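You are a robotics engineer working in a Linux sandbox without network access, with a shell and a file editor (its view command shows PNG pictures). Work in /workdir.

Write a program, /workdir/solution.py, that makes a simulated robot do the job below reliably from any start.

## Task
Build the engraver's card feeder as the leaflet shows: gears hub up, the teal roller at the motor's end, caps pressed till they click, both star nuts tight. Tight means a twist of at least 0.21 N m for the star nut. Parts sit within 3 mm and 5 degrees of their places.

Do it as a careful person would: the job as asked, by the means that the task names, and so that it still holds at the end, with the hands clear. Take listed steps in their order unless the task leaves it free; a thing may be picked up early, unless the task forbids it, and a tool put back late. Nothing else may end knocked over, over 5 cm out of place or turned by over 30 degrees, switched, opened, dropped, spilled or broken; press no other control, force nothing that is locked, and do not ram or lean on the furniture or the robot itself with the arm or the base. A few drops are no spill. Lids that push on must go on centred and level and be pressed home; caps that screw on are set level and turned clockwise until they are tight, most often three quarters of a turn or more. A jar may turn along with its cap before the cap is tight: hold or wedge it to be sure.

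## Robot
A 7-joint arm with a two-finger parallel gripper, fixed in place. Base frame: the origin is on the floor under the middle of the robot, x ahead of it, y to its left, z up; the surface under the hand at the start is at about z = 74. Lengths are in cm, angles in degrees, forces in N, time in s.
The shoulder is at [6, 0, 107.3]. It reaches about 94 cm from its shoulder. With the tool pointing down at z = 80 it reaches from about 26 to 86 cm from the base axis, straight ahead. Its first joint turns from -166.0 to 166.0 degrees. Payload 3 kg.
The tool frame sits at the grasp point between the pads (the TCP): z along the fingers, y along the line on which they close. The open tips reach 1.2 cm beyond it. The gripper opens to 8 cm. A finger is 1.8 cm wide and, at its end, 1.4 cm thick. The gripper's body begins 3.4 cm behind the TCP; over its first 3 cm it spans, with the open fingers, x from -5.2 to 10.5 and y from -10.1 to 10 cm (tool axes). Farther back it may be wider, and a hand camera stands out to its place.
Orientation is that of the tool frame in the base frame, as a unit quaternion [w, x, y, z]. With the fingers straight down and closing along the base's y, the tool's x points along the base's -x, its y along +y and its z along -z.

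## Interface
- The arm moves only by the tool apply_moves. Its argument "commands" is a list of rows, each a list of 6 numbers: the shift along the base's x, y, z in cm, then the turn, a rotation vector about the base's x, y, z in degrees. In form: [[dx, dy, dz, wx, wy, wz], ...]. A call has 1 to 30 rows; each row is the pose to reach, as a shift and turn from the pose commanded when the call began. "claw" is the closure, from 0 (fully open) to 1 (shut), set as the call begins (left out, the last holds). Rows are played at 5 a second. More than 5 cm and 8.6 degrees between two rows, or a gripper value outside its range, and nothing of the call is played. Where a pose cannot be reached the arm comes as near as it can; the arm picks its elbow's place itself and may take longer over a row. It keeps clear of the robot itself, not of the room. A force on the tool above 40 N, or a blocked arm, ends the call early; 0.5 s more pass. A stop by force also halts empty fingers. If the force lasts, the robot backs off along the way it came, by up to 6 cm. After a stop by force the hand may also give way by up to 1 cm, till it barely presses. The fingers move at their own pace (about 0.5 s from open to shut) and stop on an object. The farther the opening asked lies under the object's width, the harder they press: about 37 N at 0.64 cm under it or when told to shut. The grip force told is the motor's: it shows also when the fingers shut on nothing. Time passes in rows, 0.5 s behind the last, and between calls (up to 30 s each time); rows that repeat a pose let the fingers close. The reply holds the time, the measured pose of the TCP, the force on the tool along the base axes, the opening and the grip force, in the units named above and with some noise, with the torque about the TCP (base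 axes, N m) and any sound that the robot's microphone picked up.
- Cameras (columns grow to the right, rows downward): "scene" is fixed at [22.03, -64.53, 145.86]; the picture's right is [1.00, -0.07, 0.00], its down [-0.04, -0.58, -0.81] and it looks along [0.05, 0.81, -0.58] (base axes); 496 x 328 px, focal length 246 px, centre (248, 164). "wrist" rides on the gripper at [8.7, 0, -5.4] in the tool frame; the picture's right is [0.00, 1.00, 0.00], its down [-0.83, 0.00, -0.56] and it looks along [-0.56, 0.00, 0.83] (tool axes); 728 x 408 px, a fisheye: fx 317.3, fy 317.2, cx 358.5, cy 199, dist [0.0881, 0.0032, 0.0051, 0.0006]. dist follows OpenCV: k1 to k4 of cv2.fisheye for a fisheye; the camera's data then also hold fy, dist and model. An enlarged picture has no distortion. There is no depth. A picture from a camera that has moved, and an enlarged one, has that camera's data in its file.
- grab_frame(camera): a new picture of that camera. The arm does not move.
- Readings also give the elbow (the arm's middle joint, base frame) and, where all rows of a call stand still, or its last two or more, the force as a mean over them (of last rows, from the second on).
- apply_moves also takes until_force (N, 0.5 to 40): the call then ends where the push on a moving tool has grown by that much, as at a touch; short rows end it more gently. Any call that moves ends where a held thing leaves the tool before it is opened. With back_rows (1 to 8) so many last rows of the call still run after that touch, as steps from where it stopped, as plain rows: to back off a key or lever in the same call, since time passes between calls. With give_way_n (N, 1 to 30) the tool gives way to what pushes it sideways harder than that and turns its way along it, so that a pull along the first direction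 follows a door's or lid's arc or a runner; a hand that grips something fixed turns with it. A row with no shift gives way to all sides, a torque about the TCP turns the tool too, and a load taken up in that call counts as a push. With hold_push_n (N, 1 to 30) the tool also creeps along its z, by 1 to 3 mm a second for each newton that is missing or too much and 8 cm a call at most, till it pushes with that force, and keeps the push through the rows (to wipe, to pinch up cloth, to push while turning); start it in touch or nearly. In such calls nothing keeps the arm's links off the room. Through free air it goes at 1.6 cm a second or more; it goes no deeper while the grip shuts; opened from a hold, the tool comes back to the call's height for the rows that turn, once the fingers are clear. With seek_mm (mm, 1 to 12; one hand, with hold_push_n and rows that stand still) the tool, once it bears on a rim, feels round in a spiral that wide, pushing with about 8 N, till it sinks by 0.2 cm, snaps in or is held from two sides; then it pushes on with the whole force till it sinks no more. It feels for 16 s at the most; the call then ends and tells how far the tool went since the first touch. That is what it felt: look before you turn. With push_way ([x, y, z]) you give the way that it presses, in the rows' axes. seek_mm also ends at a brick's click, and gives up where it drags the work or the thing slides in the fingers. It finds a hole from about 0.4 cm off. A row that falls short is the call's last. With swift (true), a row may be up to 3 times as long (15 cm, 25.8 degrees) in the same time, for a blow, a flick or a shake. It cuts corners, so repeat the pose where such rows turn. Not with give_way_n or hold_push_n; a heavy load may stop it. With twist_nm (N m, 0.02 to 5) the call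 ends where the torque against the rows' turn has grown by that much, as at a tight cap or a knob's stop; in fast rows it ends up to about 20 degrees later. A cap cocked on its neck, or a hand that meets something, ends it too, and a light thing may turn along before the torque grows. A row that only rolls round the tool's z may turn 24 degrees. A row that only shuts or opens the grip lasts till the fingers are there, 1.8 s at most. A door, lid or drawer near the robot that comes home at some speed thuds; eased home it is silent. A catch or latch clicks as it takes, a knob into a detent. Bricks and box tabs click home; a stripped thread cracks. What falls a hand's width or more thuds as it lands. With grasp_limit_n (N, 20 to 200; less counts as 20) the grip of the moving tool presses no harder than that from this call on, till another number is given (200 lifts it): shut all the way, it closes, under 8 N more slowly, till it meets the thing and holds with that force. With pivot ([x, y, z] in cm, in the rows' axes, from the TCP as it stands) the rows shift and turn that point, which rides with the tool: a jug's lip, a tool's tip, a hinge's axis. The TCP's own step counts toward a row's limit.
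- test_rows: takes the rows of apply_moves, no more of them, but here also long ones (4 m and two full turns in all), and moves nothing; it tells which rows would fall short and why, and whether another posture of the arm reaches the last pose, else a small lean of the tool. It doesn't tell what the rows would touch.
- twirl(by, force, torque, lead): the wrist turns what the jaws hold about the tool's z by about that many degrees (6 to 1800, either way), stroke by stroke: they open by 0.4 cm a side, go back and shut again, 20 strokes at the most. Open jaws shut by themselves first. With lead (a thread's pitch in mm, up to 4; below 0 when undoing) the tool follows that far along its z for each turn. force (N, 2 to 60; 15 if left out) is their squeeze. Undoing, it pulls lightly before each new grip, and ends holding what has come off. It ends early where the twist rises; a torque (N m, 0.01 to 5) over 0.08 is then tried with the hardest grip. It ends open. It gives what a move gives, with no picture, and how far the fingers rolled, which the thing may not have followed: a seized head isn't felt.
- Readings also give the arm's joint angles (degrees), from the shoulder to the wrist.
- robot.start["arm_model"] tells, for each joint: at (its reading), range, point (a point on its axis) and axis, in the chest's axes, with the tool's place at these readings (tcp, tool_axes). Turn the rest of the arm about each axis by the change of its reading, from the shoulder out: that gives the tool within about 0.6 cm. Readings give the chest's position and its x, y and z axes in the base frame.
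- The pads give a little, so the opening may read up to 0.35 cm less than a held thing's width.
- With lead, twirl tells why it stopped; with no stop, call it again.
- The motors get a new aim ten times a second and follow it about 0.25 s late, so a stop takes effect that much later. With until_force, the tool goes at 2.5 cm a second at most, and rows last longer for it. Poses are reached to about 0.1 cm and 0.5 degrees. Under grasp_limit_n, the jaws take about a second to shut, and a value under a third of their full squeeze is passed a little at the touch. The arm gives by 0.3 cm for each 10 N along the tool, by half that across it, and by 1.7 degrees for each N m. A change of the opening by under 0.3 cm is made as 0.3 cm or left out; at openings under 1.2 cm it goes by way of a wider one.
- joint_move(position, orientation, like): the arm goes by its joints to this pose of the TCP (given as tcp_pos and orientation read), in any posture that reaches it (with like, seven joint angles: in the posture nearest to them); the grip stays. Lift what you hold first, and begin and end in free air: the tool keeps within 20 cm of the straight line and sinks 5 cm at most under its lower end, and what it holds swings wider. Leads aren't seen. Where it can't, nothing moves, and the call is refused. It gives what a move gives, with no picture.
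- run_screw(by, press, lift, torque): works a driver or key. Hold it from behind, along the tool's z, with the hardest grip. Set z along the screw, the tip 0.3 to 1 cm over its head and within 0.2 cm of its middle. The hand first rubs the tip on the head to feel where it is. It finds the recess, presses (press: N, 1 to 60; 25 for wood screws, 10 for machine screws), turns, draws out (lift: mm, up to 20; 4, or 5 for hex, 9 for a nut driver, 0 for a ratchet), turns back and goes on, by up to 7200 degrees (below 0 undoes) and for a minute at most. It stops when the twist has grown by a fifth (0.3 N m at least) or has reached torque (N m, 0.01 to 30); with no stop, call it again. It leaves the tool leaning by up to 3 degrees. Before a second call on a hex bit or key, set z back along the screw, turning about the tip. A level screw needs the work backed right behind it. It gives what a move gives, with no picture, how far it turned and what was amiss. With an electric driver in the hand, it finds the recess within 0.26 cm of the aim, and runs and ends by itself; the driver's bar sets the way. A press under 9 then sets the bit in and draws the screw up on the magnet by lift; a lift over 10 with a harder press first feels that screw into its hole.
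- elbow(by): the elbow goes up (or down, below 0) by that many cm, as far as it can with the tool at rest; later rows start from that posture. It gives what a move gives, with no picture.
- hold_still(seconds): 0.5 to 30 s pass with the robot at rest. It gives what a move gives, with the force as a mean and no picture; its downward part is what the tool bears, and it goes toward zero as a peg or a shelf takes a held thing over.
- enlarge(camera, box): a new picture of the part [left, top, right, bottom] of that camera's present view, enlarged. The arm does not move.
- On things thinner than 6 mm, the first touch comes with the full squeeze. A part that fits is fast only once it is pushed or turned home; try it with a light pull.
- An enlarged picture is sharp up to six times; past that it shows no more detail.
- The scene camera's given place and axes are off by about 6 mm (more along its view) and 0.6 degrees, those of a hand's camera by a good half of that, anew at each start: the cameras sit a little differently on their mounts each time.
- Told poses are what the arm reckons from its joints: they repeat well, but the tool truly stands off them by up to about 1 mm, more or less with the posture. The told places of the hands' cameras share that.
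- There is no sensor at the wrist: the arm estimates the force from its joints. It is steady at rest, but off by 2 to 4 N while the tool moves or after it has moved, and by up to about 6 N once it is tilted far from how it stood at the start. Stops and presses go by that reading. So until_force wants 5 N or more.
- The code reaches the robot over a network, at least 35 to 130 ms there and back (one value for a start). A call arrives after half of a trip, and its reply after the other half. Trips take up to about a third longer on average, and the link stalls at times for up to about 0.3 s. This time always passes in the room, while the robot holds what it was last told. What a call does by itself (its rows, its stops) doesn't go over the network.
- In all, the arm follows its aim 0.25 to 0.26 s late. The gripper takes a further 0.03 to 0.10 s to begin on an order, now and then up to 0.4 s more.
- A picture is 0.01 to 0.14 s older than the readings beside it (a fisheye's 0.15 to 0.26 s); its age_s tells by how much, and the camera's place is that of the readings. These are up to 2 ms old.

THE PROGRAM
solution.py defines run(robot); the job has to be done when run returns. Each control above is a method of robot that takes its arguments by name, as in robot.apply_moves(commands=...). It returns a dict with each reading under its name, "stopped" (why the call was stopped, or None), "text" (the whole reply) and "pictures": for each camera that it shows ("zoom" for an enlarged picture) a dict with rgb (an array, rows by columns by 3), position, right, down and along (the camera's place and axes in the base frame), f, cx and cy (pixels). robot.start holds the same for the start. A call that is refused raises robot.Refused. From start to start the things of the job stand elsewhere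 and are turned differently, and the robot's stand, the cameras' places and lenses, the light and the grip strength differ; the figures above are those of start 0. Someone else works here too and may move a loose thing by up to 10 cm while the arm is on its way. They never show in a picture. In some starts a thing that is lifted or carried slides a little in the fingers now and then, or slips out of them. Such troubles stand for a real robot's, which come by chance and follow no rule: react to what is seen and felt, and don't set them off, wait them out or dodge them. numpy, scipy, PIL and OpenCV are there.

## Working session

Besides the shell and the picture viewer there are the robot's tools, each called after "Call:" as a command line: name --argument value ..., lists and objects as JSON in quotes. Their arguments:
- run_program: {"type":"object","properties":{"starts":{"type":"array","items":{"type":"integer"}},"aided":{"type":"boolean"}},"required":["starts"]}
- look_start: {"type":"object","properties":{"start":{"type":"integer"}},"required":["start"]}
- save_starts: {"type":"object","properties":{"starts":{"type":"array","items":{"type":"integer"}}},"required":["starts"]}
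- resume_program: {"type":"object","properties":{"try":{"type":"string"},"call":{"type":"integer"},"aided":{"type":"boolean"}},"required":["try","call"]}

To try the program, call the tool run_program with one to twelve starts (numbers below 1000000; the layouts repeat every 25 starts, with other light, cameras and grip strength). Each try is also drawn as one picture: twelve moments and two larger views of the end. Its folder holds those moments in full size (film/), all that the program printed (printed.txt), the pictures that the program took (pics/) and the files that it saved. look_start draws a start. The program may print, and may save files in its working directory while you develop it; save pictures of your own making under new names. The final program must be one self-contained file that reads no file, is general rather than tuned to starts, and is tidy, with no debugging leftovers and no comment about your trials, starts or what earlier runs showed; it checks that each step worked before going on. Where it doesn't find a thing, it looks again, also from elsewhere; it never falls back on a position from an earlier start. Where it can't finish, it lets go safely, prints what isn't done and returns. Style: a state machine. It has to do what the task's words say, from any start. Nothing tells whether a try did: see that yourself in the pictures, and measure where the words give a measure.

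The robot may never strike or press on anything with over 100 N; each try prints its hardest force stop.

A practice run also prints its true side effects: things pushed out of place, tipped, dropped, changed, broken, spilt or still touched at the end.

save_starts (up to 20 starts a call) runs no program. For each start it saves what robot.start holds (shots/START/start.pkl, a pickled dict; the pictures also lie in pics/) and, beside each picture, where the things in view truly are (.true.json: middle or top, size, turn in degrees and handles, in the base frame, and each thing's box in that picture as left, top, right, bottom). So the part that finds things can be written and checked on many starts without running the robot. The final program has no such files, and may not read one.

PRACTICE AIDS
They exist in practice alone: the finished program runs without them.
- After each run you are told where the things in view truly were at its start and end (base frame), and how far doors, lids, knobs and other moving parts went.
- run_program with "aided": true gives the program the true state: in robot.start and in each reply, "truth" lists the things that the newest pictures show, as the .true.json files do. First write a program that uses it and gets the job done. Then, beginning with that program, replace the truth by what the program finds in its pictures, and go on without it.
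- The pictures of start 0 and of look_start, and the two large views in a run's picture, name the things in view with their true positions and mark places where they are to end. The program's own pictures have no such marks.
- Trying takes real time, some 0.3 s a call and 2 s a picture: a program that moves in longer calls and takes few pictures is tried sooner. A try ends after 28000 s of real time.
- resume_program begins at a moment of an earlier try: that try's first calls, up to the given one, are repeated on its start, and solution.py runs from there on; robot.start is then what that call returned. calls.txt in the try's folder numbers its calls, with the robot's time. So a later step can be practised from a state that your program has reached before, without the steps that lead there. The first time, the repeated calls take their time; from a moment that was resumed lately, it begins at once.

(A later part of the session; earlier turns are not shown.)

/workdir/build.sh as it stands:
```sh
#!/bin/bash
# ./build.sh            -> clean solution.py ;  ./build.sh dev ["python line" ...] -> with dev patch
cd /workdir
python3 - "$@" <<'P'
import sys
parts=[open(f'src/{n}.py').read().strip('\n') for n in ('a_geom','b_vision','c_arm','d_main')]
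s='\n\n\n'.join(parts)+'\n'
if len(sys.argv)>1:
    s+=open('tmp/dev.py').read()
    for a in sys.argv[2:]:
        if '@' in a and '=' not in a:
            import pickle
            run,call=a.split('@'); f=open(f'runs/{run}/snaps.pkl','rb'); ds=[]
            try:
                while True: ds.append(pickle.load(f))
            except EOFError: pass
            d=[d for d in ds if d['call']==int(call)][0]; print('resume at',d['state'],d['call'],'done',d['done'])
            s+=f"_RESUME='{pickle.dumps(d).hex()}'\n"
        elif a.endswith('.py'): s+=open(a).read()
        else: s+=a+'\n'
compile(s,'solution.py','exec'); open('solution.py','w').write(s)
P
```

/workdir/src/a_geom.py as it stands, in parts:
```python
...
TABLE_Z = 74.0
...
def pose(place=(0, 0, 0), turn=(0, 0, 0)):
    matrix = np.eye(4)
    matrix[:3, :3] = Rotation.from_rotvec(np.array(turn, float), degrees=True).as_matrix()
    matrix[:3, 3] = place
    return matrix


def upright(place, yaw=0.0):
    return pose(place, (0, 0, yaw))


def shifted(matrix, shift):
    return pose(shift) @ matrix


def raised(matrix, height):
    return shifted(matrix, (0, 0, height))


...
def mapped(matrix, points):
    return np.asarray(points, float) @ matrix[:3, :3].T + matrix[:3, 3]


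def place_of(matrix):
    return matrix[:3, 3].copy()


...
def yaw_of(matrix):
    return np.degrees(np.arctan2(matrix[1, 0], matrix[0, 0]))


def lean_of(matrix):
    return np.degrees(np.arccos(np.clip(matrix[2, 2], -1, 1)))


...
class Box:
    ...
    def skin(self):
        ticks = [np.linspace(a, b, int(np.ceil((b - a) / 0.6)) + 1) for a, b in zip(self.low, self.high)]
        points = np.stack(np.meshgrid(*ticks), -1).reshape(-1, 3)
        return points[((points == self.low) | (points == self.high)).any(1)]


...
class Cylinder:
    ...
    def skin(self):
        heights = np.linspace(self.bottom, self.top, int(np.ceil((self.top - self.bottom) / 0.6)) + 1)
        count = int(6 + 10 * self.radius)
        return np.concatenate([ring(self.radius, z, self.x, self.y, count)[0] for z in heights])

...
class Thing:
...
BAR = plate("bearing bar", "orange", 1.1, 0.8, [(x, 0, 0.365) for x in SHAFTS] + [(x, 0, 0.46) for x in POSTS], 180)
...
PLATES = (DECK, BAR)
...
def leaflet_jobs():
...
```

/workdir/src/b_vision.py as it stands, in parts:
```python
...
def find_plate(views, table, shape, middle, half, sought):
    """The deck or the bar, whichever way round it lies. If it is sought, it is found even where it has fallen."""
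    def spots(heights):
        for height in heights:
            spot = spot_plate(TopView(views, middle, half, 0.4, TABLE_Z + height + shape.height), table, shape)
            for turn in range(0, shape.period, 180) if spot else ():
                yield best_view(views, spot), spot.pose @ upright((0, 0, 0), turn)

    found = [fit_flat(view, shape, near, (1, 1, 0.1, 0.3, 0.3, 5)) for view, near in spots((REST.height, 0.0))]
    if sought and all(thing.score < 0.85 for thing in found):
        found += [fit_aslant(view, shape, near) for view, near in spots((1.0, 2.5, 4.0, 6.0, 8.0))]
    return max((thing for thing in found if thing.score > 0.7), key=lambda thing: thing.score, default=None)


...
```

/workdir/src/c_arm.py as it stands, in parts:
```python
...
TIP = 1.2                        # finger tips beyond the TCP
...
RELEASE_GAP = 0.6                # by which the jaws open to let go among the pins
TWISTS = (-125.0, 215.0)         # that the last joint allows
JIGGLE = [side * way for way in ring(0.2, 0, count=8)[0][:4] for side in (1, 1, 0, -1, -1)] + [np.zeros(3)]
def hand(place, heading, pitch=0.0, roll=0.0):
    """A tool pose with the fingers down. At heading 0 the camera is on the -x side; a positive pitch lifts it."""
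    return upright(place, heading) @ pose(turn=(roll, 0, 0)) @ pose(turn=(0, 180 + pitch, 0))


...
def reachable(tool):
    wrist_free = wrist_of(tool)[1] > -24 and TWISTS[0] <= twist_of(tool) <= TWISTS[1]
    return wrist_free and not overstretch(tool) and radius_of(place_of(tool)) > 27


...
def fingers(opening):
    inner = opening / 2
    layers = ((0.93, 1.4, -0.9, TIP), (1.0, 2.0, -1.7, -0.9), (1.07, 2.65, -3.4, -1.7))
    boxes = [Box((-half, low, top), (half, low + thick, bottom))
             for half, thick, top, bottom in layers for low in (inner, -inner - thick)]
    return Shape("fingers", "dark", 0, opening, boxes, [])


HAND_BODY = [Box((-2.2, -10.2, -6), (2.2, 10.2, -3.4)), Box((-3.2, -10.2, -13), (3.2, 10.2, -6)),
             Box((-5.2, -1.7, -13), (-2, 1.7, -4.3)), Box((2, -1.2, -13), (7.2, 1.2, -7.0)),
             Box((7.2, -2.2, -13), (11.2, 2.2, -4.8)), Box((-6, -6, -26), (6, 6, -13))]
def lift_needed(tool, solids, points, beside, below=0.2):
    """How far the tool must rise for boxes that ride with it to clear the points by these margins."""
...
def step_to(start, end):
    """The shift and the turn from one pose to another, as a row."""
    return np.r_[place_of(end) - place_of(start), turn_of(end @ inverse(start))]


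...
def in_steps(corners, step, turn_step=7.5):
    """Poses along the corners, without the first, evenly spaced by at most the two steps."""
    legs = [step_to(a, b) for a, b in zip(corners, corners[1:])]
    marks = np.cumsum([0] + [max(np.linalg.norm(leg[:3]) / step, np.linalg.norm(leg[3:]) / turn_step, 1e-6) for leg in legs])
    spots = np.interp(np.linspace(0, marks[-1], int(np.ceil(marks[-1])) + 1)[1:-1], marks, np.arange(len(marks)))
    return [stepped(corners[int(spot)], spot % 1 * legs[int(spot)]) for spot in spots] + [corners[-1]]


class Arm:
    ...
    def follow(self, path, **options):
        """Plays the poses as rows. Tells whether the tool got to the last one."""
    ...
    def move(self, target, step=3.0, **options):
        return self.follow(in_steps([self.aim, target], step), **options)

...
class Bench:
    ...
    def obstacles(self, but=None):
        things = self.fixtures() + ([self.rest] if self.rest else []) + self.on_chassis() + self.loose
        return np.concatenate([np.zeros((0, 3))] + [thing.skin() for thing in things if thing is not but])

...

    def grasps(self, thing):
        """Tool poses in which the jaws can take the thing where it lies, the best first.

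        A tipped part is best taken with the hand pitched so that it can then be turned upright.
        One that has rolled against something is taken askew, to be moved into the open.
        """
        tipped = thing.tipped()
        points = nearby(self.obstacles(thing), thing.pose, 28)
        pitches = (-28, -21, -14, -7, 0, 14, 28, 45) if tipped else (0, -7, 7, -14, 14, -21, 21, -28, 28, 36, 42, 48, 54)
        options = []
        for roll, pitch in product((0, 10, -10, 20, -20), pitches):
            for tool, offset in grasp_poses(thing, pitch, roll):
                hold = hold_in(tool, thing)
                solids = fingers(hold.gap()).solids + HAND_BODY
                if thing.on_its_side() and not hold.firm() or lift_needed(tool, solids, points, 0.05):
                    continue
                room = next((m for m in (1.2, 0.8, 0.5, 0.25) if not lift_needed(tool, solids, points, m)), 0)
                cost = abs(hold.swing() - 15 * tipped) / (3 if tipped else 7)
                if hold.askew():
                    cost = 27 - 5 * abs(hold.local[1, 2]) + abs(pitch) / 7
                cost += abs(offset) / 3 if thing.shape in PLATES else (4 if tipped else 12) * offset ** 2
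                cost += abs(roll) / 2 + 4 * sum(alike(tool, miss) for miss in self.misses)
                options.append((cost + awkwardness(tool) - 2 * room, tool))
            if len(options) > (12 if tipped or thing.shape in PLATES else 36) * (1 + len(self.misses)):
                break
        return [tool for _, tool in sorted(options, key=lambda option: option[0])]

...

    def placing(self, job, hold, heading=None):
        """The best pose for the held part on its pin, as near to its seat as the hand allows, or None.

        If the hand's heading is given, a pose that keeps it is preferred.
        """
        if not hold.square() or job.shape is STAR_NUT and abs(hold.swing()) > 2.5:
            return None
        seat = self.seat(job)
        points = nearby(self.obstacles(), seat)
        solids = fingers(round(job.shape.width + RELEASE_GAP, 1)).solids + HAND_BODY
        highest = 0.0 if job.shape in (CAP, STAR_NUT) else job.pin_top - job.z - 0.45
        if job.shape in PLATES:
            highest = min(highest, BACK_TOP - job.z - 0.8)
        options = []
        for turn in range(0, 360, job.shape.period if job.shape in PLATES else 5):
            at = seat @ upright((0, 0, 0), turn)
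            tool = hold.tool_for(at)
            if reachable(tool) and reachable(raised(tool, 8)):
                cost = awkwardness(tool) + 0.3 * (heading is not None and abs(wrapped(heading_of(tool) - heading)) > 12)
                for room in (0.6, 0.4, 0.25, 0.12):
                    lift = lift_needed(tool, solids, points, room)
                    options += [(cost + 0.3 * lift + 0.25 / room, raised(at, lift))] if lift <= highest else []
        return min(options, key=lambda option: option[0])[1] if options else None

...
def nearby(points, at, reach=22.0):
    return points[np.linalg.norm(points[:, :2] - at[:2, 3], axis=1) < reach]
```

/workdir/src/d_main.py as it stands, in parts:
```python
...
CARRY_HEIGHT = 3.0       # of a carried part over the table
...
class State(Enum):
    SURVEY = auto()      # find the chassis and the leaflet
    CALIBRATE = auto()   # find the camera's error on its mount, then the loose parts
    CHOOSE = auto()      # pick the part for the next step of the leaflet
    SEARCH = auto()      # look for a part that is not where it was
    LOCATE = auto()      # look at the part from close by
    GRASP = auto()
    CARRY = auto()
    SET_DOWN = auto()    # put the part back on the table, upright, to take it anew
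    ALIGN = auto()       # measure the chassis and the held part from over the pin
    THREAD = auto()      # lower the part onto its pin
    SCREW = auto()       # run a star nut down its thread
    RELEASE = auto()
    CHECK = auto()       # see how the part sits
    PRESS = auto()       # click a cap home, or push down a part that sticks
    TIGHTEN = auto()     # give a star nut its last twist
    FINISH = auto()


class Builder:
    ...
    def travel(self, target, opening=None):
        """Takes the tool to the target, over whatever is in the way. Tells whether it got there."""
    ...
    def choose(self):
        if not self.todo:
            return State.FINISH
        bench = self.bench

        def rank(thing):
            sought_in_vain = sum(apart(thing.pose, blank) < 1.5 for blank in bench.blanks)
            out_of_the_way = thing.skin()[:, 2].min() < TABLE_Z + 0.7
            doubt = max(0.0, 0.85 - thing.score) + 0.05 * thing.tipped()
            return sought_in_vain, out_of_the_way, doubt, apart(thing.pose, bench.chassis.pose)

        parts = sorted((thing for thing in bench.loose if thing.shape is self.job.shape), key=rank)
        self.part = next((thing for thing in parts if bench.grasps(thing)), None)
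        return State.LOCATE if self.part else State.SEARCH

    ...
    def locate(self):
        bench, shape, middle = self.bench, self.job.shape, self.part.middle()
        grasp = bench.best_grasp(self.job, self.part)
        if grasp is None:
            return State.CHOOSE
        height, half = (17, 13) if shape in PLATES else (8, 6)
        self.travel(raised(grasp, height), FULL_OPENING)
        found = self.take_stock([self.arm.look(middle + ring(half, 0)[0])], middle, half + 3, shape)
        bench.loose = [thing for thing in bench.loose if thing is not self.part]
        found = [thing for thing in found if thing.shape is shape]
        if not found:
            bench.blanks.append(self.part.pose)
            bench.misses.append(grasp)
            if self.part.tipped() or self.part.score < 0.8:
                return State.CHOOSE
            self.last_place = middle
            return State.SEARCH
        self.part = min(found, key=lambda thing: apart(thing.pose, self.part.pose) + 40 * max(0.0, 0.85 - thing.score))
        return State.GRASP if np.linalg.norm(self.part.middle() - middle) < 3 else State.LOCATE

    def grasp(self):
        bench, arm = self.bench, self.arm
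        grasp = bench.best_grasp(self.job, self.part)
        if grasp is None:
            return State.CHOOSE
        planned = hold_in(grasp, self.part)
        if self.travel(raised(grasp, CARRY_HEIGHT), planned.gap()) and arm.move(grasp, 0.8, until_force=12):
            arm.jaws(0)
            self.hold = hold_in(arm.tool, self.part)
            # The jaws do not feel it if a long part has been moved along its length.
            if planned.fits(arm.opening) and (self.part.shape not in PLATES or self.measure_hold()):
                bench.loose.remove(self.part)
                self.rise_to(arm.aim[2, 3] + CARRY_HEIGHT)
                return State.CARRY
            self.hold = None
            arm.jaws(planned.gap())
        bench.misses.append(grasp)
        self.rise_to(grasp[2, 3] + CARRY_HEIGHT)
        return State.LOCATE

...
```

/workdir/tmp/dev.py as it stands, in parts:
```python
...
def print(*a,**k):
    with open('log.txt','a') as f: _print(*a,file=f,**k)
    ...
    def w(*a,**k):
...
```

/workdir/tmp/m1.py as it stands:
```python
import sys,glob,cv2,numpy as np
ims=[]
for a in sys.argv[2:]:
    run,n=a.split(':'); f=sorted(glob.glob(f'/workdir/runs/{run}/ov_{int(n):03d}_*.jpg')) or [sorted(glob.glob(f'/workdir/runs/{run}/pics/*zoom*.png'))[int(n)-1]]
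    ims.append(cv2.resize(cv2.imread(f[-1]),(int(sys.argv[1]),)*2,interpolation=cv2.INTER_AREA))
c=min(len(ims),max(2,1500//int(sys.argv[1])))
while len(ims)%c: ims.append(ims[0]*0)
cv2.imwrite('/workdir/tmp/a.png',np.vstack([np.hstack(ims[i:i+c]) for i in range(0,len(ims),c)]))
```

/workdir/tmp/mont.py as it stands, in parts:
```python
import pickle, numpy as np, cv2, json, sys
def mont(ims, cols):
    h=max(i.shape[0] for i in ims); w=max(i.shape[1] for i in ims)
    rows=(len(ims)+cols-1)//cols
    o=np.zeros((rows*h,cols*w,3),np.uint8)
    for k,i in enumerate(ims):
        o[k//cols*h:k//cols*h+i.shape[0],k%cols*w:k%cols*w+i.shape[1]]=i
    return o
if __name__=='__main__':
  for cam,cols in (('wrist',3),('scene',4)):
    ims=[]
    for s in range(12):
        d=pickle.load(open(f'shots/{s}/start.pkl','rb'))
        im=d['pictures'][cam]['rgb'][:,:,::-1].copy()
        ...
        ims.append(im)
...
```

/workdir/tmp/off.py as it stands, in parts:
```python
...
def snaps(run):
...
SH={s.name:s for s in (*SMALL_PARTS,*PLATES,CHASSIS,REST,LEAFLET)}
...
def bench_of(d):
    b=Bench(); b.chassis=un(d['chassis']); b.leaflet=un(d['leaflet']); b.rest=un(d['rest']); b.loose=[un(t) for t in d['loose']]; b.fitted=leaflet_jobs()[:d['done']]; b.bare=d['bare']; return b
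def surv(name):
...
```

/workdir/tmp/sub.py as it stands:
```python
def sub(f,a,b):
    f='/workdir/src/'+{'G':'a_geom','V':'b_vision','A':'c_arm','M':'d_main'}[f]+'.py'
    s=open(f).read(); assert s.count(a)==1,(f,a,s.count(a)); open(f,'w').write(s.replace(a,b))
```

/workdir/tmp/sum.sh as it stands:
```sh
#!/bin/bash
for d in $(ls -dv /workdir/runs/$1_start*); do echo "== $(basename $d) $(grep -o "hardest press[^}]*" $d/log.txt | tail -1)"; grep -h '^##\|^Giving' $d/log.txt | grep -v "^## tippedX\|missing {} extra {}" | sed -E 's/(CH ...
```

Call:
run_program --starts '[0,4,7,12,16,18]'

```text
start 0: the program ran to its end; ended at 211 s after 132 calls; force stops 0; side effects: none; picture: runs/035_start0/film.png
truly, at the start (base frame, cm): feeder chassis middle [42.4, 33.8, 78.1], turned -138.0 degrees; feeder deck middle [31.2, 64.5, 75.7], turned -65.0 degrees; bearing bar middle [38.3, 67.7, 75.8], turned -65.0 degrees; drive gear middle [44.6, 52.1, 74.6], turned -22.0 degrees; drive roller middle [52.3, 18.3, 75.1], turned -48.0 degrees; cleaning roller middle [60.2, 31.0, 75.1], turned 82.0 degrees; drive gear middle [22.3, 43.0, 74.6], turned -126.0 degrees; drive roller middle [53.1, 11.5, 75.1], turned -105.0 degrees; pinch roller middle [67.6, 5.8, 75.1], turned -162.0 degrees; drive gear middle [26.6, 52.5, 74.6], turned -73.0 degrees; drive roller middle [58.8, 5.7, 75.1], turned -170.0 degrees; pinch roller middle [51.3, 26.0, 75.1], turned -92.0 degrees; idler gear middle [34.5, 49.6, 74.6], turned -56.0 degrees; spacer sleeve middle [63.6, 8.4, 75.2], turned -153.0 degrees; idler gear middle [13.0, 59.2, 74.6], turned -153.0 degrees; spacer sleeve middle [65.0, 25.9, 75.2], turned 89.0 degrees
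truly, at the end (base frame, cm): feeder chassis middle [42.4, 33.8, 78.1], turned -138.0 degrees; feeder deck middle [31.2, 64.5, 75.7], turned -65.0 degrees; drive roller middle [52.3, 18.3, 75.1], turned -48.0 degrees; cleaning roller middle [60.2, 31.0, 75.1], turned 82.0 degrees; drive roller middle [53.1, 11.5, 75.1], turned -105.0 degrees; pinch roller middle [67.6, 5.8, 75.1], turned -162.0 degrees; drive roller middle [58.8, 5.7, 75.1], turned -170.0 degrees; pinch roller middle [51.3, 26.0, 75.1], turned -92.0 degrees; spacer sleeve middle [63.6, 8.4, 75.2], turned -153.0 degrees; spacer sleeve middle [65.0, 25.9, 75.2], turned 89.0 degrees; shaft cap middle [55.0, 28.6, 74.7], turned 72.0 degrees; shaft cap middle [69.8, 29.9, 74.7], turned -25.0 degrees; shaft cap middle [81.5, 31.4, 74.7], turned -7.0 degrees; star nut middle [66.8, 21.0, 74.8], turned -28.0 degrees; star nut middle [76.0, 11.4, 74.8], turned -81.0 degrees

start 4: the program ran to its end; ended at 339 s after 142 calls; force stops 0; side effects: none; picture: runs/035_start4/film.png
truly, at the start (base frame, cm): feeder chassis middle [45.2, 42.8, 78.1], turned 31.0 degrees; feeder deck middle [37.3, 66.3, 75.7], turned -55.0 degrees; bearing bar middle [43.7, 70.8, 75.8], turned -55.0 degrees; drive gear middle [35.1, 49.6, 74.6], turned -64.0 degrees; drive roller middle [46.3, 27.2, 75.1], turned 27.0 degrees; cleaning roller middle [62.3, 31.6, 75.1], turned -119.0 degrees; drive gear middle [24.1, 57.8, 74.6], turned 115.0 degrees; drive roller middle [47.9, 12.5, 75.1], turned 179.0 degrees; pinch roller middle [65.4, 9.1, 75.1], turned -65.0 degrees; drive gear middle [27.6, 80.7, 74.6], turned 95.0 degrees; drive roller middle [58.2, 8.3, 75.1], turned -158.0 degrees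; pinch roller middle [52.6, 28.7, 75.1], turned -68.0 degrees; idler gear middle [30.9, 56.1, 74.6], turned -1.0 degrees; spacer sleeve middle [54.8, 32.6, 75.2], turned 76.0 degrees; idler gear middle [21.3, 69.6, 74.6], turned -33.0 degrees; spacer sleeve middle [72.6, 26.2, 75.2], turned -127.0 degrees
truly, at the end (base frame, cm): feeder chassis middle [45.2, 42.8, 78.1], turned 31.0 degrees; feeder deck middle [49.9, 35.7, 75.1], turned 29.0 degrees; bearing bar middle [43.7, 70.8, 75.8], turned -55.0 degrees; drive gear middle [35.1, 49.6, 74.6], turned -64.0 degrees; drive roller middle [46.3, 27.2, 75.1], turned 27.0 degrees; cleaning roller middle [62.3, 31.6, 75.1], turned -119.0 degrees; drive gear middle [24.1, 57.8, 74.6], turned 115.0 degrees; drive roller middle [47.9, 12.5, 75.1], turned 179.0 degrees; pinch roller middle [65.4, 9.1, 75.1], turned -65.0 degrees; drive gear middle [27.6, 80.7, 74.6], turned 95.0 degrees; drive roller middle [58.2, 8.3, 75.1], turned -158.0 degrees; pinch roller middle [52.6, 28.7, 75.1], turned -68.0 degrees; idler gear middle [30.9, 56.1, 74.6], turned -1.0 degrees; spacer sleeve middle [54.8, 32.6, 75.2], turned 76.0 degrees; idler gear middle [21.3, 69.6, 74.6], turned -33.0 degrees; spacer sleeve middle [72.6, 26.2, 75.2], turned -127.0 degrees

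start 7: the program ran to its end; ended at 217 s after 129 calls; force stops 0; side effects: none; picture: runs/035_start7/film.png
truly, at the start (base frame, cm): feeder chassis middle [53.8, 26.2, 78.1], turned 50.0 degrees; feeder deck middle [41.3, 51.2, 75.7], turned -59.0 degrees; bearing bar middle [47.9, 55.3, 75.8], turned -59.0 degrees; drive gear middle [47.9, 38.8, 74.6], turned 164.0 degrees; drive roller middle [43.3, 13.8, 75.1], turned -145.0 degrees; cleaning roller middle [60.7, 4.8, 75.1], turned -67.0 degrees; drive gear middle [31.0, 31.1, 74.6], turned -134.0 degrees; drive roller middle [43.3, 5.0, 75.1], turned -91.0 degrees; pinch roller middle [63.3, -3.5, 75.1], turned -26.0 degrees; drive gear middle [21.3, 57.6, 74.6], turned -5.0 degrees; drive roller middle [55.4, -0.4, 75.1], turned 77.0 degrees; pinch roller middle [59.1, 11.8, 75.1], turned -180.0 degrees; idler gear middle [37.6, 33.5, 74.6], turned 160.0 degrees; spacer sleeve middle [49.2, 6.8, 75.2], turned -31.0 degrees; idler gear middle [19.1, 43.9, 74.6], turned -122.0 degrees; spacer sleeve middle [36.4, 17.7, 75.2], turned 42.0 degrees
truly, at the end (base frame, cm): feeder chassis middle [53.8, 26.2, 78.1], turned 50.0 degrees; feeder deck middle [59.2, 29.3, 78.1], turned 4.0 degrees; bearing bar middle [47.9, 55.3, 75.8], turned -59.0 degrees; drive gear middle [47.9, 38.8, 74.6], turned 164.0 degrees; drive roller middle [43.3, 13.8, 75.1], turned -145.0 degrees; drive gear middle [31.0, 31.1, 74.6], turned -134.0 degrees; drive roller middle [43.3, 5.0, 75.1], turned -91.0 degrees; drive gear middle [21.3, 57.6, 74.6], turned -5.0 degrees; drive roller middle [55.4, -0.4, 75.1], turned 77.0 degrees; idler gear middle [37.6, 33.5, 74.6], turned 160.0 degrees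; idler gear middle [19.1, 43.9, 74.6], turned -122.0 degrees; spacer sleeve middle [36.4, 17.7, 75.2], turned 42.0 degrees; star nut middle [67.8, 10.4, 74.8], turned 33.0 degrees

start 12: the program ran to its end; ended at 327 s after 169 calls; force stops 0; side effects: none; picture: runs/035_start12/film.png
truly, at the start (base frame, cm): feeder chassis middle [64.1, -14.5, 78.1], turned 61.0 degrees; feeder deck middle [71.4, 9.9, 75.7], turned -107.0 degrees; bearing bar middle [78.8, 7.5, 75.8], turned -107.0 degrees; drive gear middle [47.2, -0.8, 74.6], turned -37.0 degrees; drive roller middle [47.1, -22.5, 75.1], turned -58.0 degrees; cleaning roller middle [53.4, -38.0, 75.1], turned -96.0 degrees; drive gear middle [60.7, 9.6, 74.6], turned -129.0 degrees; drive roller middle [43.4, -39.2, 75.1], turned -101.0 degrees; pinch roller middle [50.0, -56.1, 75.1], turned -135.0 degrees; drive gear middle [64.3, 23.8, 74.6], turned -98.0 degrees; drive roller middle [41.1, -48.4, 75.1], turned -16.0 degrees; pinch roller middle [56.6, -31.1, 75.1], turned -25.0 degrees; idler gear middle [56.0, 0.9, 74.6], turned 163.0 degrees; spacer sleeve middle [37.8, -28.9, 75.2], turned 5.0 degrees; idler gear middle [55.3, 9.2, 74.6], turned 177.0 degrees; spacer sleeve middle [62.3, -37.3, 75.2], turned -103.0 degrees
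truly, at the end (base frame, cm): feeder chassis middle [64.1, -14.5, 78.1], turned 61.0 degrees; feeder deck middle [55.1, 32.0, 74.3], turned 73.0 degrees; bearing bar middle [78.8, 7.6, 75.8], turned -108.0 degrees; drive gear middle [47.2, -0.8, 74.6], turned -37.0 degrees; drive roller middle [47.1, -22.5, 75.1], turned -58.0 degrees; cleaning roller middle [53.4, -38.0, 75.1], turned -96.0 degrees; drive roller middle [43.4, -39.2, 75.1], turned -101.0 degrees; pinch roller middle [50.0, -56.1, 75.1], turned -135.0 degrees; drive gear middle [64.3, 23.8, 74.6], turned -98.0 degrees; drive roller middle [41.1, -48.4, 75.1], turned -16.0 degrees; star nut middle [52.4, -46.9, 74.8], turned -74.0 degrees; star nut middle [57.8, -56.3, 74.8], turned -125.0 degrees

start 16: the program ran to its end; ended at 450 s after 241 calls; force stops 0; side effects: none; picture: runs/035_start16/film.png
truly, at the start (base frame, cm): feeder chassis middle [47.5, 40.8, 78.1], turned -106.0 degrees; feeder deck middle [39.2, 67.6, 75.7], turned -58.0 degrees; bearing bar middle [45.8, 71.8, 75.8], turned -58.0 degrees; drive gear middle [39.6, 54.3, 74.6], turned -47.0 degrees; drive roller middle [46.4, 18.7, 75.1], turned -43.0 degrees; cleaning roller middle [65.8, 29.8, 75.1], turned -9.0 degrees; drive gear middle [34.9, 58.6, 74.6], turned -49.0 degrees; drive roller middle [48.9, 14.7, 75.1], turned -55.0 degrees; pinch roller middle [73.8, 18.0, 75.1], turned -173.0 degrees; drive gear middle [22.9, 56.5, 74.6], turned -127.0 degrees; drive roller middle [55.9, 6.8, 75.1], turned 109.0 degrees; pinch roller middle [57.3, 25.0, 75.1], turned -101.0 degrees; idler gear middle [29.9, 50.2, 74.6], turned -98.0 degrees; spacer sleeve middle [59.1, 14.0, 75.2],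 turned 30.0 degrees; idler gear middle [20.0, 66.1, 74.6], turned 155.0 degrees; spacer sleeve middle [55.2, 57.2, 75.2], turned -105.0 degrees
truly, at the end (base frame, cm): feeder chassis middle [47.5, 40.8, 78.1], turned -106.0 degrees; feeder deck middle [35.7, 43.8, 74.3], turned -98.0 degrees; bearing bar middle [45.8, 71.8, 75.8], turned -58.0 degrees; drive gear middle [36.5, 58.9, 74.6], turned -114.0 degrees; drive roller middle [46.4, 18.7, 75.1], turned -43.0 degrees; cleaning roller middle [65.8, 29.8, 75.1], turned -9.0 degrees; drive gear middle [32.8, 58.7, 74.6], turned -53.0 degrees; drive roller middle [48.9, 14.7, 75.1], turned -55.0 degrees; pinch roller middle [73.8, 18.0, 75.1], turned -173.0 degrees; drive gear middle [22.9, 56.5, 74.6], turned -127.0 degrees; drive roller middle [55.9, 6.8, 75.1], turned 109.0 degrees; pinch roller middle [57.3, 25.0, 75.1], turned -101.0 degrees; idler gear middle [29.9, 50.2, 74.6], turned -98.0 degrees; spacer sleeve middle [59.0, 14.2, 75.2], turned 29.0 degrees; idler gear middle [20.0, 66.1, 74.6], turned 155.0 degrees; spacer sleeve middle [55.2, 57.2, 75.2], turned -105.0 degrees

start 18: the program ran to its end; ended at 426 s after 228 calls; force stops 0; side effects: none; picture: runs/035_start18/film.png
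truly, at the start (base frame, cm): feeder chassis middle [30.9, 48.7, 78.1], turned -116.0 degrees; feeder deck middle [9.9, 68.6, 75.7], turned -32.0 degrees; bearing bar middle [14.1, 75.2, 75.8], turned -32.0 degrees; drive gear middle [25.5, 62.3, 74.6], turned -132.0 degrees; drive roller middle [23.6, 33.7, 75.1], turned -15.0 degrees; cleaning roller middle [60.7, 40.2, 75.1], turned -15.0 degrees; drive gear middle [11.1, 57.8, 74.6], turned 12.0 degrees; drive roller middle [46.3, 27.2, 75.1], turned 67.0 degrees; pinch roller middle [50.8, 31.8, 75.1], turned -88.0 degrees; drive gear middle [4.6, 53.4, 74.6], turned 47.0 degrees; drive roller middle [63.1, 22.6, 75.1], turned 153.0 degrees; pinch roller middle [44.9, 38.3, 75.1], turned 37.0 degrees; idler gear middle [15.3, 51.4, 74.6], turned 149.0 degrees; spacer sleeve middle [29.2, 31.3, 75.2], turned -108.0 degrees; idler gear middle [4.3, 59.8, 74.6], turned -144.0 degrees; spacer sleeve middle [37.5, 61.7, 75.2], turned 58.0 degrees
truly, at the end (base frame, cm): feeder chassis middle [30.9, 48.7, 78.1], turned -116.0 degrees; feeder deck middle [9.9, 68.6, 75.7], turned -32.0 degrees; bearing bar middle [24.2, 52.6, 74.4], turned -114.0 degrees; drive gear middle [24.2, 64.0, 74.6], turned -122.0 degrees; drive roller middle [23.6, 33.7, 75.1], turned -15.0 degrees; cleaning roller middle [60.7, 40.2, 75.1], turned -15.0 degrees; drive gear middle [11.1, 57.8, 74.6], turned 12.0 degrees; drive roller middle [46.3, 27.2, 75.1], turned 67.0 degrees; pinch roller middle [50.8, 31.8, 75.1], turned -88.0 degrees; drive gear middle [4.6, 53.4, 74.6], turned 47.0 degrees; drive roller middle [63.1, 22.6, 75.1], turned 153.0 degrees; pinch roller middle [44.9, 38.3, 75.1], turned 37.0 degrees; idler gear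 middle [15.3, 51.4, 74.6], turned 149.0 degrees; spacer sleeve middle [29.2, 31.3, 75.2], turned -108.0 degrees; idler gear middle [4.3, 59.8, 74.6], turned -144.0 degrees; spacer sleeve middle [37.5, 61.7, 75.2], turned 58.0 degrees
```

```bash
cd /workdir; tmp/sum.sh 035 | cut -c1-200
```

```text
== 035_start0 
dropped bearing bar [-11.5 -16.3   5.4] c56 v20
recovered bearing bar lean 0 z 73.9 {}
dropped bearing bar [-8.9 -8.8 13.3] c72 v23
ing up: no bearing bar is to be found where the hand can take it.
END done 0 calls 132 real 402 grip 37.5 SUR CAL take SEARCH@56 take SEARCH@72 CHO SEARCH... CHO SEARCH@132
== 035_start4 
dropped deck [ 5.1 18.6  5.6] c56 v20
recovered deck lean 0 z 75.3 {}
dropped deck [-2.  -7.7 12.7] c72 v23
ing up: no deck is to be found where the hand can take it.
END done 0 calls 142 real 668 grip 29.8 SUR CAL take SEARCH@56 take SEARCH@72 CHO SEARCH@76 CHO SEARCH@79 CHO LOC GRA CHO SEARCH@109 CHO SEARCH@112 CHO LOC GRA CHO SEARCH@142
== 035_start7 
dropped deck [11.4 22.3  5.8] c52 v20
recovered deck lean 0 z 75.3 {}
dropped deck [ 3.1  3.6 15. ] c68 v23
ing up: no deck is to be found where the hand can take it.
END done 0 calls 129 real 429 grip 39.4 SUR CAL take SEARCH@52 take SEARCH@68 CHO SEARCH... CHO SEARCH@129
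== 035_start12 
dropped deck [21.2  1.3  5.7] c52 v20
recovered deck lean 0 z 73.9 {'CAR': 2, 'SEA': 2, 'CHO': 2, 'LOC': 2, 'GRA': 2}
dropped deck [12.1  8.4  7.7] c86 v26
ing up: no deck is to be found where the hand can take it.
END done 0 calls 169 real 598 grip 31.4 SUR CAL take SEARCH@52 take SET_DOWN@66 take SEARCH@86 take SET_DOWN@99 CHO SEARCH... CHO SEARCH@169
== 035_start16 
dropped deck [ -7.8 -10.2   7.7] c56 v20
recovered deck lean 0 z 73.9 {'CAR': 2, 'SEA': 2, 'CHO': 2, 'LOC': 2, 'GRA': 2}
dropped deck [ 9.   5.4 10.8] c90 v26
recovered deck lean 0 z 74.0 {'CAR': 2, 'SEA': 2, 'CHO': 2, 'LOC': 2, 'GRA': 2}
dropped deck [30.7 25.7  6.4] c123 v32
recovered deck lean 0 z 74.0 {}
dropped deck [22.5 21.6  6.6] c139 v35
recovered deck lean 1 z 76.2 {}
dropped deck [10.   8.   7.7] c155 v38
recovered deck lean 0 z 74.0 {}
dropped deck [ 8.9 -5.6 13.2] c171 v41
ing up: no deck is to be found where the hand can take it.
END done 0 calls 241 real 769 grip 32.6 SUR CAL take SEARCH@56 take SET_DOWN@69 take SEARCH@90 take SET_DOWN@102 take SEARCH@123 take SEARCH@139 take SEARCH@155 take SEARCH@171 CHO LOC GRA CHO SEARCH@
== 035_start18 
dropped bearing bar [-13.4 -20.9   5.6] c71 v23
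recovered bearing bar lean 0 z 75.3 {}
dropped bearing bar [-14.5 -24.4   5.7] c87 v26
recovered bearing bar lean 6 z 75.3 {'LOC': 2, 'GRA': 2}
dropped bearing bar [-11.3 -14.8   6.8] c113 v31
recovered bearing bar lean 6 z 74.7 {'SEA': 4, 'CHO': 4, 'LOC': 2}
dropped bearing bar [-3.6 -8.4 13. ] c168 v49
ing up: no bearing bar is to be found where the hand can take it.
END done 0 calls 228 real 771 grip 25.4 SUR CAL take SEARCH@55 take SEARCH@71 take SEARCH@87 CHO LOC GRA LOC GRA CAR SEARCH@113 CHO SEARCH... CHO LOC LOC GRA CAR SEARCH@168 CHO SEARCH... CHO SEARCH@22
```

```bash
cd /workdir && grep -h "v23 plate\|v2[4-9] plate" runs/035_start{0,4,7}/log.txt | cut -c1-90 | head -12; awk '/^SET_DOWN  c99/{c++} c>=1' runs/035_start12/log.txt | grep "plate" | head -3; grep "v4[12] plate deck" runs/035_start16/log.txt; grep "v\(31\|32\|49\) plate" runs/035_start18/log.txt; sed -i 's/sorted(glob.glob(f.\/workdir\/runs\/{run}\/ov_{int(n):03d}_\*.jpg.))/sorted(glob.glob(f"\/workdir\/runs\/{run}\/ov_{int(n):03d}_*.jpg"),key=lambda f:"small" not in f)/' tmp/m1.py; python3 tmp/m1.py 375 035_start0:23 035_start4:23 035_start7:23 035_start12:29 035_start16:41 035_start18:31 035_start18:49
```

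```text
   v23 plate bearing bar 1.00 [37.44 40.27 73.91] yaw 44.0 lean 0.0
   v24 plate bearing bar 1.00 [37.44 40.28 73.93] yaw 43.9 lean 0.0
   v25 plate deck 0.99 [31.31 64.53 75.35] yaw -65.0 lean 0.2
   v25 plate bearing bar 1.00 [37.48 40.32 74.04] yaw 43.9 lean 0.0
   v23 plate deck 1.00 [49.84 35.69 74.88] yaw 29.2 lean 14.7
   v24 plate deck 0.99 [49.86 35.73 74.70] yaw 29.1 lean 15.2
   v25 plate deck 0.99 [49.68 35.65 75.18] yaw 29.2 lean 14.7
   v25 plate bearing bar 1.00 [43.67 70.66 75.37] yaw 124.8 lean 0.1
   v25 plate bearing bar 0.97 [47.96 55.17 75.38] yaw 121.2 lean 0.1
   v29 plate deck 1.00 [55.06 32.03 73.91] yaw 73.2 lean 0.2
   v31 plate deck 1.00 [55.03 32.12 73.89] yaw 73.2 lean 0.2
   v31 plate bearing bar 0.99 [78.66 7.61 75.35] yaw 72.1 lean 0.1
   v41 plate deck 1.00 [35.81 43.83 73.98] yaw 81.2 lean 0.1
   v42 plate deck 1.00 [35.68 43.87 73.90] yaw 81.2 lean 0.1
   v31 plate deck 0.99 [9.91 68.56 75.24] yaw -32.2 lean 0.2
   v31 plate bearing bar 0.92 [22.84 57.17 74.20] yaw 89.7 lean 0.5
   v49 plate deck 0.97 [9.92 68.54 75.28] yaw -32.1 lean 0.2
   v49 plate bearing bar 0.99 [24.13 52.54 73.93] yaw 65.8 lean 0.2
```

View /workdir/tmp/a.png

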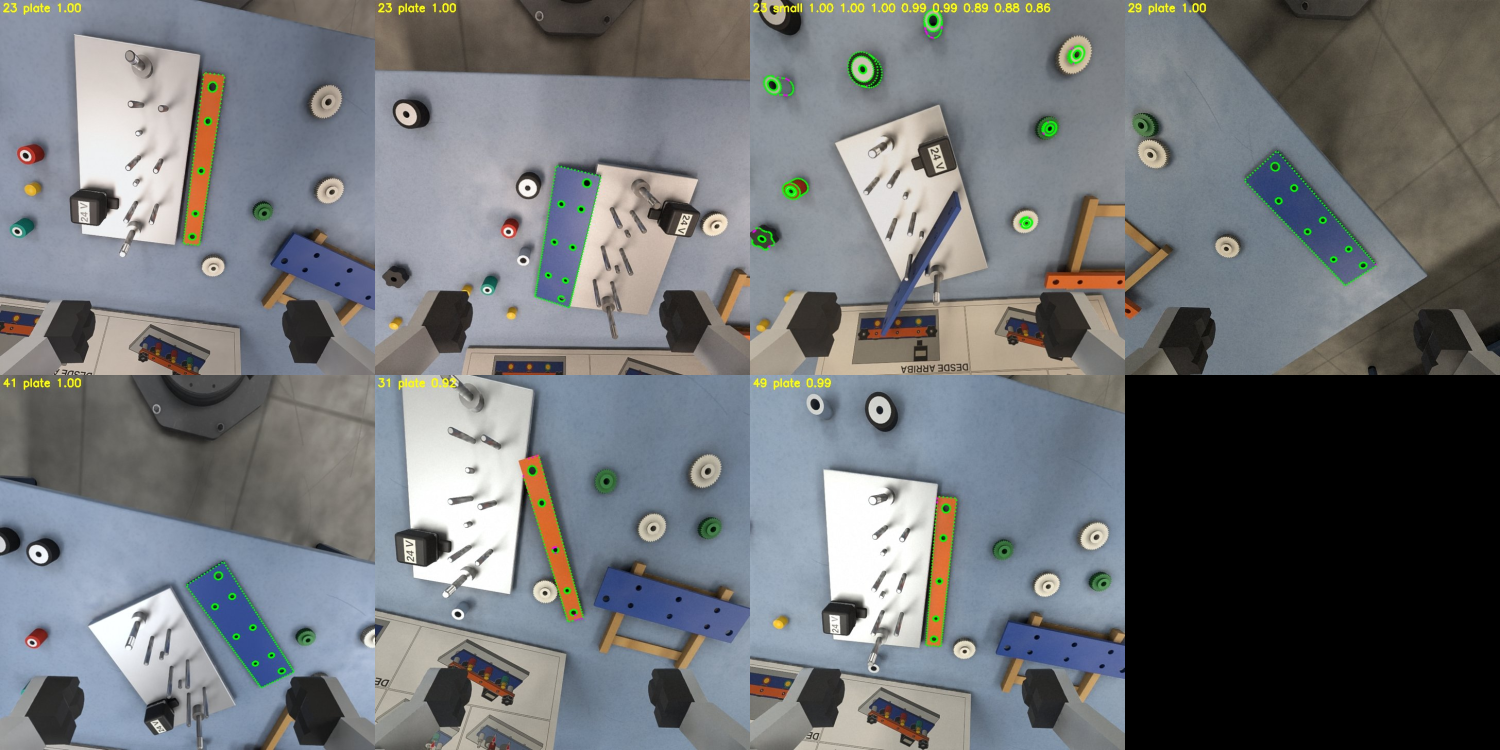

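```bash
cd /workdir/tmp && python3 - <<'P'
from sub import sub
sub('V','''    return max((thing for thing in found if thing.score > 0.7), key=lambda thing: thing.score, default=None)
''','''    for thing in found:
        thing.pose[2, 3] = max(thing.pose[2, 3], TABLE_Z)
    return max((thing for thing in found if thing.score > 0.7), key=lambda thing: thing.score, default=None)
''')
sub('A','''    def grasps(self, thing):
        """Tool poses in which the jaws can take the thing where it lies, the best first.
''','''    def grasps(self, thing, shift=(0, 0, 0)):
        """Tool poses in which the jaws can take the thing where it lies, or would after a shift, the best first.
''')
sub('A','''        points = nearby(self.obstacles(thing), thing.pose, 28)
''','''        points = nearby(self.obstacles(thing), shifted(thing.pose, shift), 28)
        thing = Thing(thing.shape, shifted(thing.pose, shift))
''')
sub('A','''    def placing(self, job, hold, heading=None):''','''    def drag_way(self, thing):
        """Tool poses along which the finger tips can draw a plate to where there is room to grip it, or None."""
        if thing.shape not in PLATES:
            return None
        points = nearby(self.obstacles(thing), thing.pose, 36)
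        solids = fingers(DRAG_OPENING).solids + HAND_BODY
        yaw = yaw_of(thing.pose)
        for length, turn in product((4, 8, 12), range(0, 360, 30)):
            shifts = np.outer(np.arange(length + 1), upright((0, 0, 0), yaw + turn)[:3, 0])
            blocked = any(lift_needed(shifted(thing.pose, shift), thing.shape.solids, points, -0.1, -0.25) for shift in shifts[1:])
            if blocked or not all(map(self.over_table, thing.skin() + shifts[-1])) or not self.grasps(thing, 0.7 * shifts[-1]):
                continue
            for pitch, offset, side in product((0, 15, -15, 30), (0, 2.8, -2.8), (90, -90)):
                tool = hand(mapped(thing.pose, (offset, 0, thing.shape.height)), yaw + side, pitch) @ pose((0, 0, -TIP))
                way = [shifted(tool, shift) for shift in shifts]
                if all(reachable(p) and not lift_needed(p, solids, points, 0.25) for p in way):
                    return way
        return None

    def placing(self, job, hold, heading=None):''')
sub('A','''TWISTS = (-125.0''','''DRAG_OPENING = 3.0
TWISTS = (-125.0''')
sub('M','''    GRASP = auto()
''','''    DRAG = auto()        # draw a plate that has fallen beside something into the open
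    GRASP = auto()
''')
sub('M','''if bench.grasps(thing)), None)''','''if bench.grasps(thing) or bench.drag_way(thing)), None)''')
sub('M','''        if grasp is None:
            return State.CHOOSE
        height, half''','''        if grasp is None:
            return State.DRAG if shape in PLATES else State.CHOOSE
        height, half''')
sub('M','''    def grasp(self):
''','''    def drag(self):
        arm, way = self.arm, self.bench.drag_way(self.part)
        if way is None:
            return State.CHOOSE
        if self.travel(raised(way[0], CARRY_HEIGHT), DRAG_OPENING) and arm.move(raised(way[0], 0.8), 0.8, until_force=12):
            arm.move(raised(way[0], -0.3), 0.15, until_force=6)
            level = [raised(p, arm.aim[2, 3] - p[2, 3]) for p in way]
            arm.follow(in_steps(level, 0.6), hold_push_n=10, push_way=[0, 0, -1])
        self.last_place = place_of(way[-1])
        return State.SEARCH

    def grasp(self):
''')
P
sed -i "s/b.bare=d\['bare'\]; return b/b.bare=d['bare']; b.outline=d['outline']; b.table=d['table']; return b/" off.py
cat > t23.py <<'P'
from off import *
for s,c in ((0,72),(4,72),(12,103),(16,171),(18,168),(18,113)):
    d=[d for d in snaps(f'035_start{s}') if d['call']>c and d['state']=='CHOOSE'][0]; b=bench_of(d); sh=SH[d['part'][0]]
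    t=[t for t in b.loose if t.shape is sh][0]; t.pose[2,3]=max(74,t.pose[2,3])
    for done in (0,17 if sh is BAR else 5):
        b.fitted=leaflet_jobs()[:done]; b.loose=[x for x in b.loose if x.shape not in [j.shape for j in b.fitted]]
        t0=time.time(); w=b.drag_way(t); print(s,sh.name,done,len(b.grasps(t)),w and np.round(step_to(w[0],w[-1])[:2],1),w and round(180-lean_of(w[0])),round(time.time()-t0))
P
python3 t23.py
```

```text
0 bearing bar 0 0 [8.6 8.3] 15 2
0 bearing bar 17 0 [1.1 3.8] 15 1
4 deck 0 0 [7.  3.9] 0 4
4 deck 5 0 [7.  3.9] 0 4
12 deck 0 4 [1.2 3.8] 0 0
12 deck 5 4 [1.2 3.8] 0 0
16 deck 0 2 None None 0
16 deck 5 2 [0.6 4. ] 0 0
18 bearing bar 0 0 [3.3 7.3] 15 2
18 bearing bar 17 0 [-0.4  4. ] 15 1
18 bearing bar 0 0 [0. 4.] 0 1
18 bearing bar 17 15 [0. 4.] 0 1
```

```bash
cd /workdir/tmp && python3 - <<'P'
from sub import sub
sub('V','''    if sought and all(thing.score < 0.85 for thing in found):''','''    if sought and all(thing.score < 0.95 for thing in found):''')
P
cd ..; ./build.sh dev "_SEED=0" "SWEEPS=SWEEPS[:1]" tmp/x9.py
```

```text
(no output)
```

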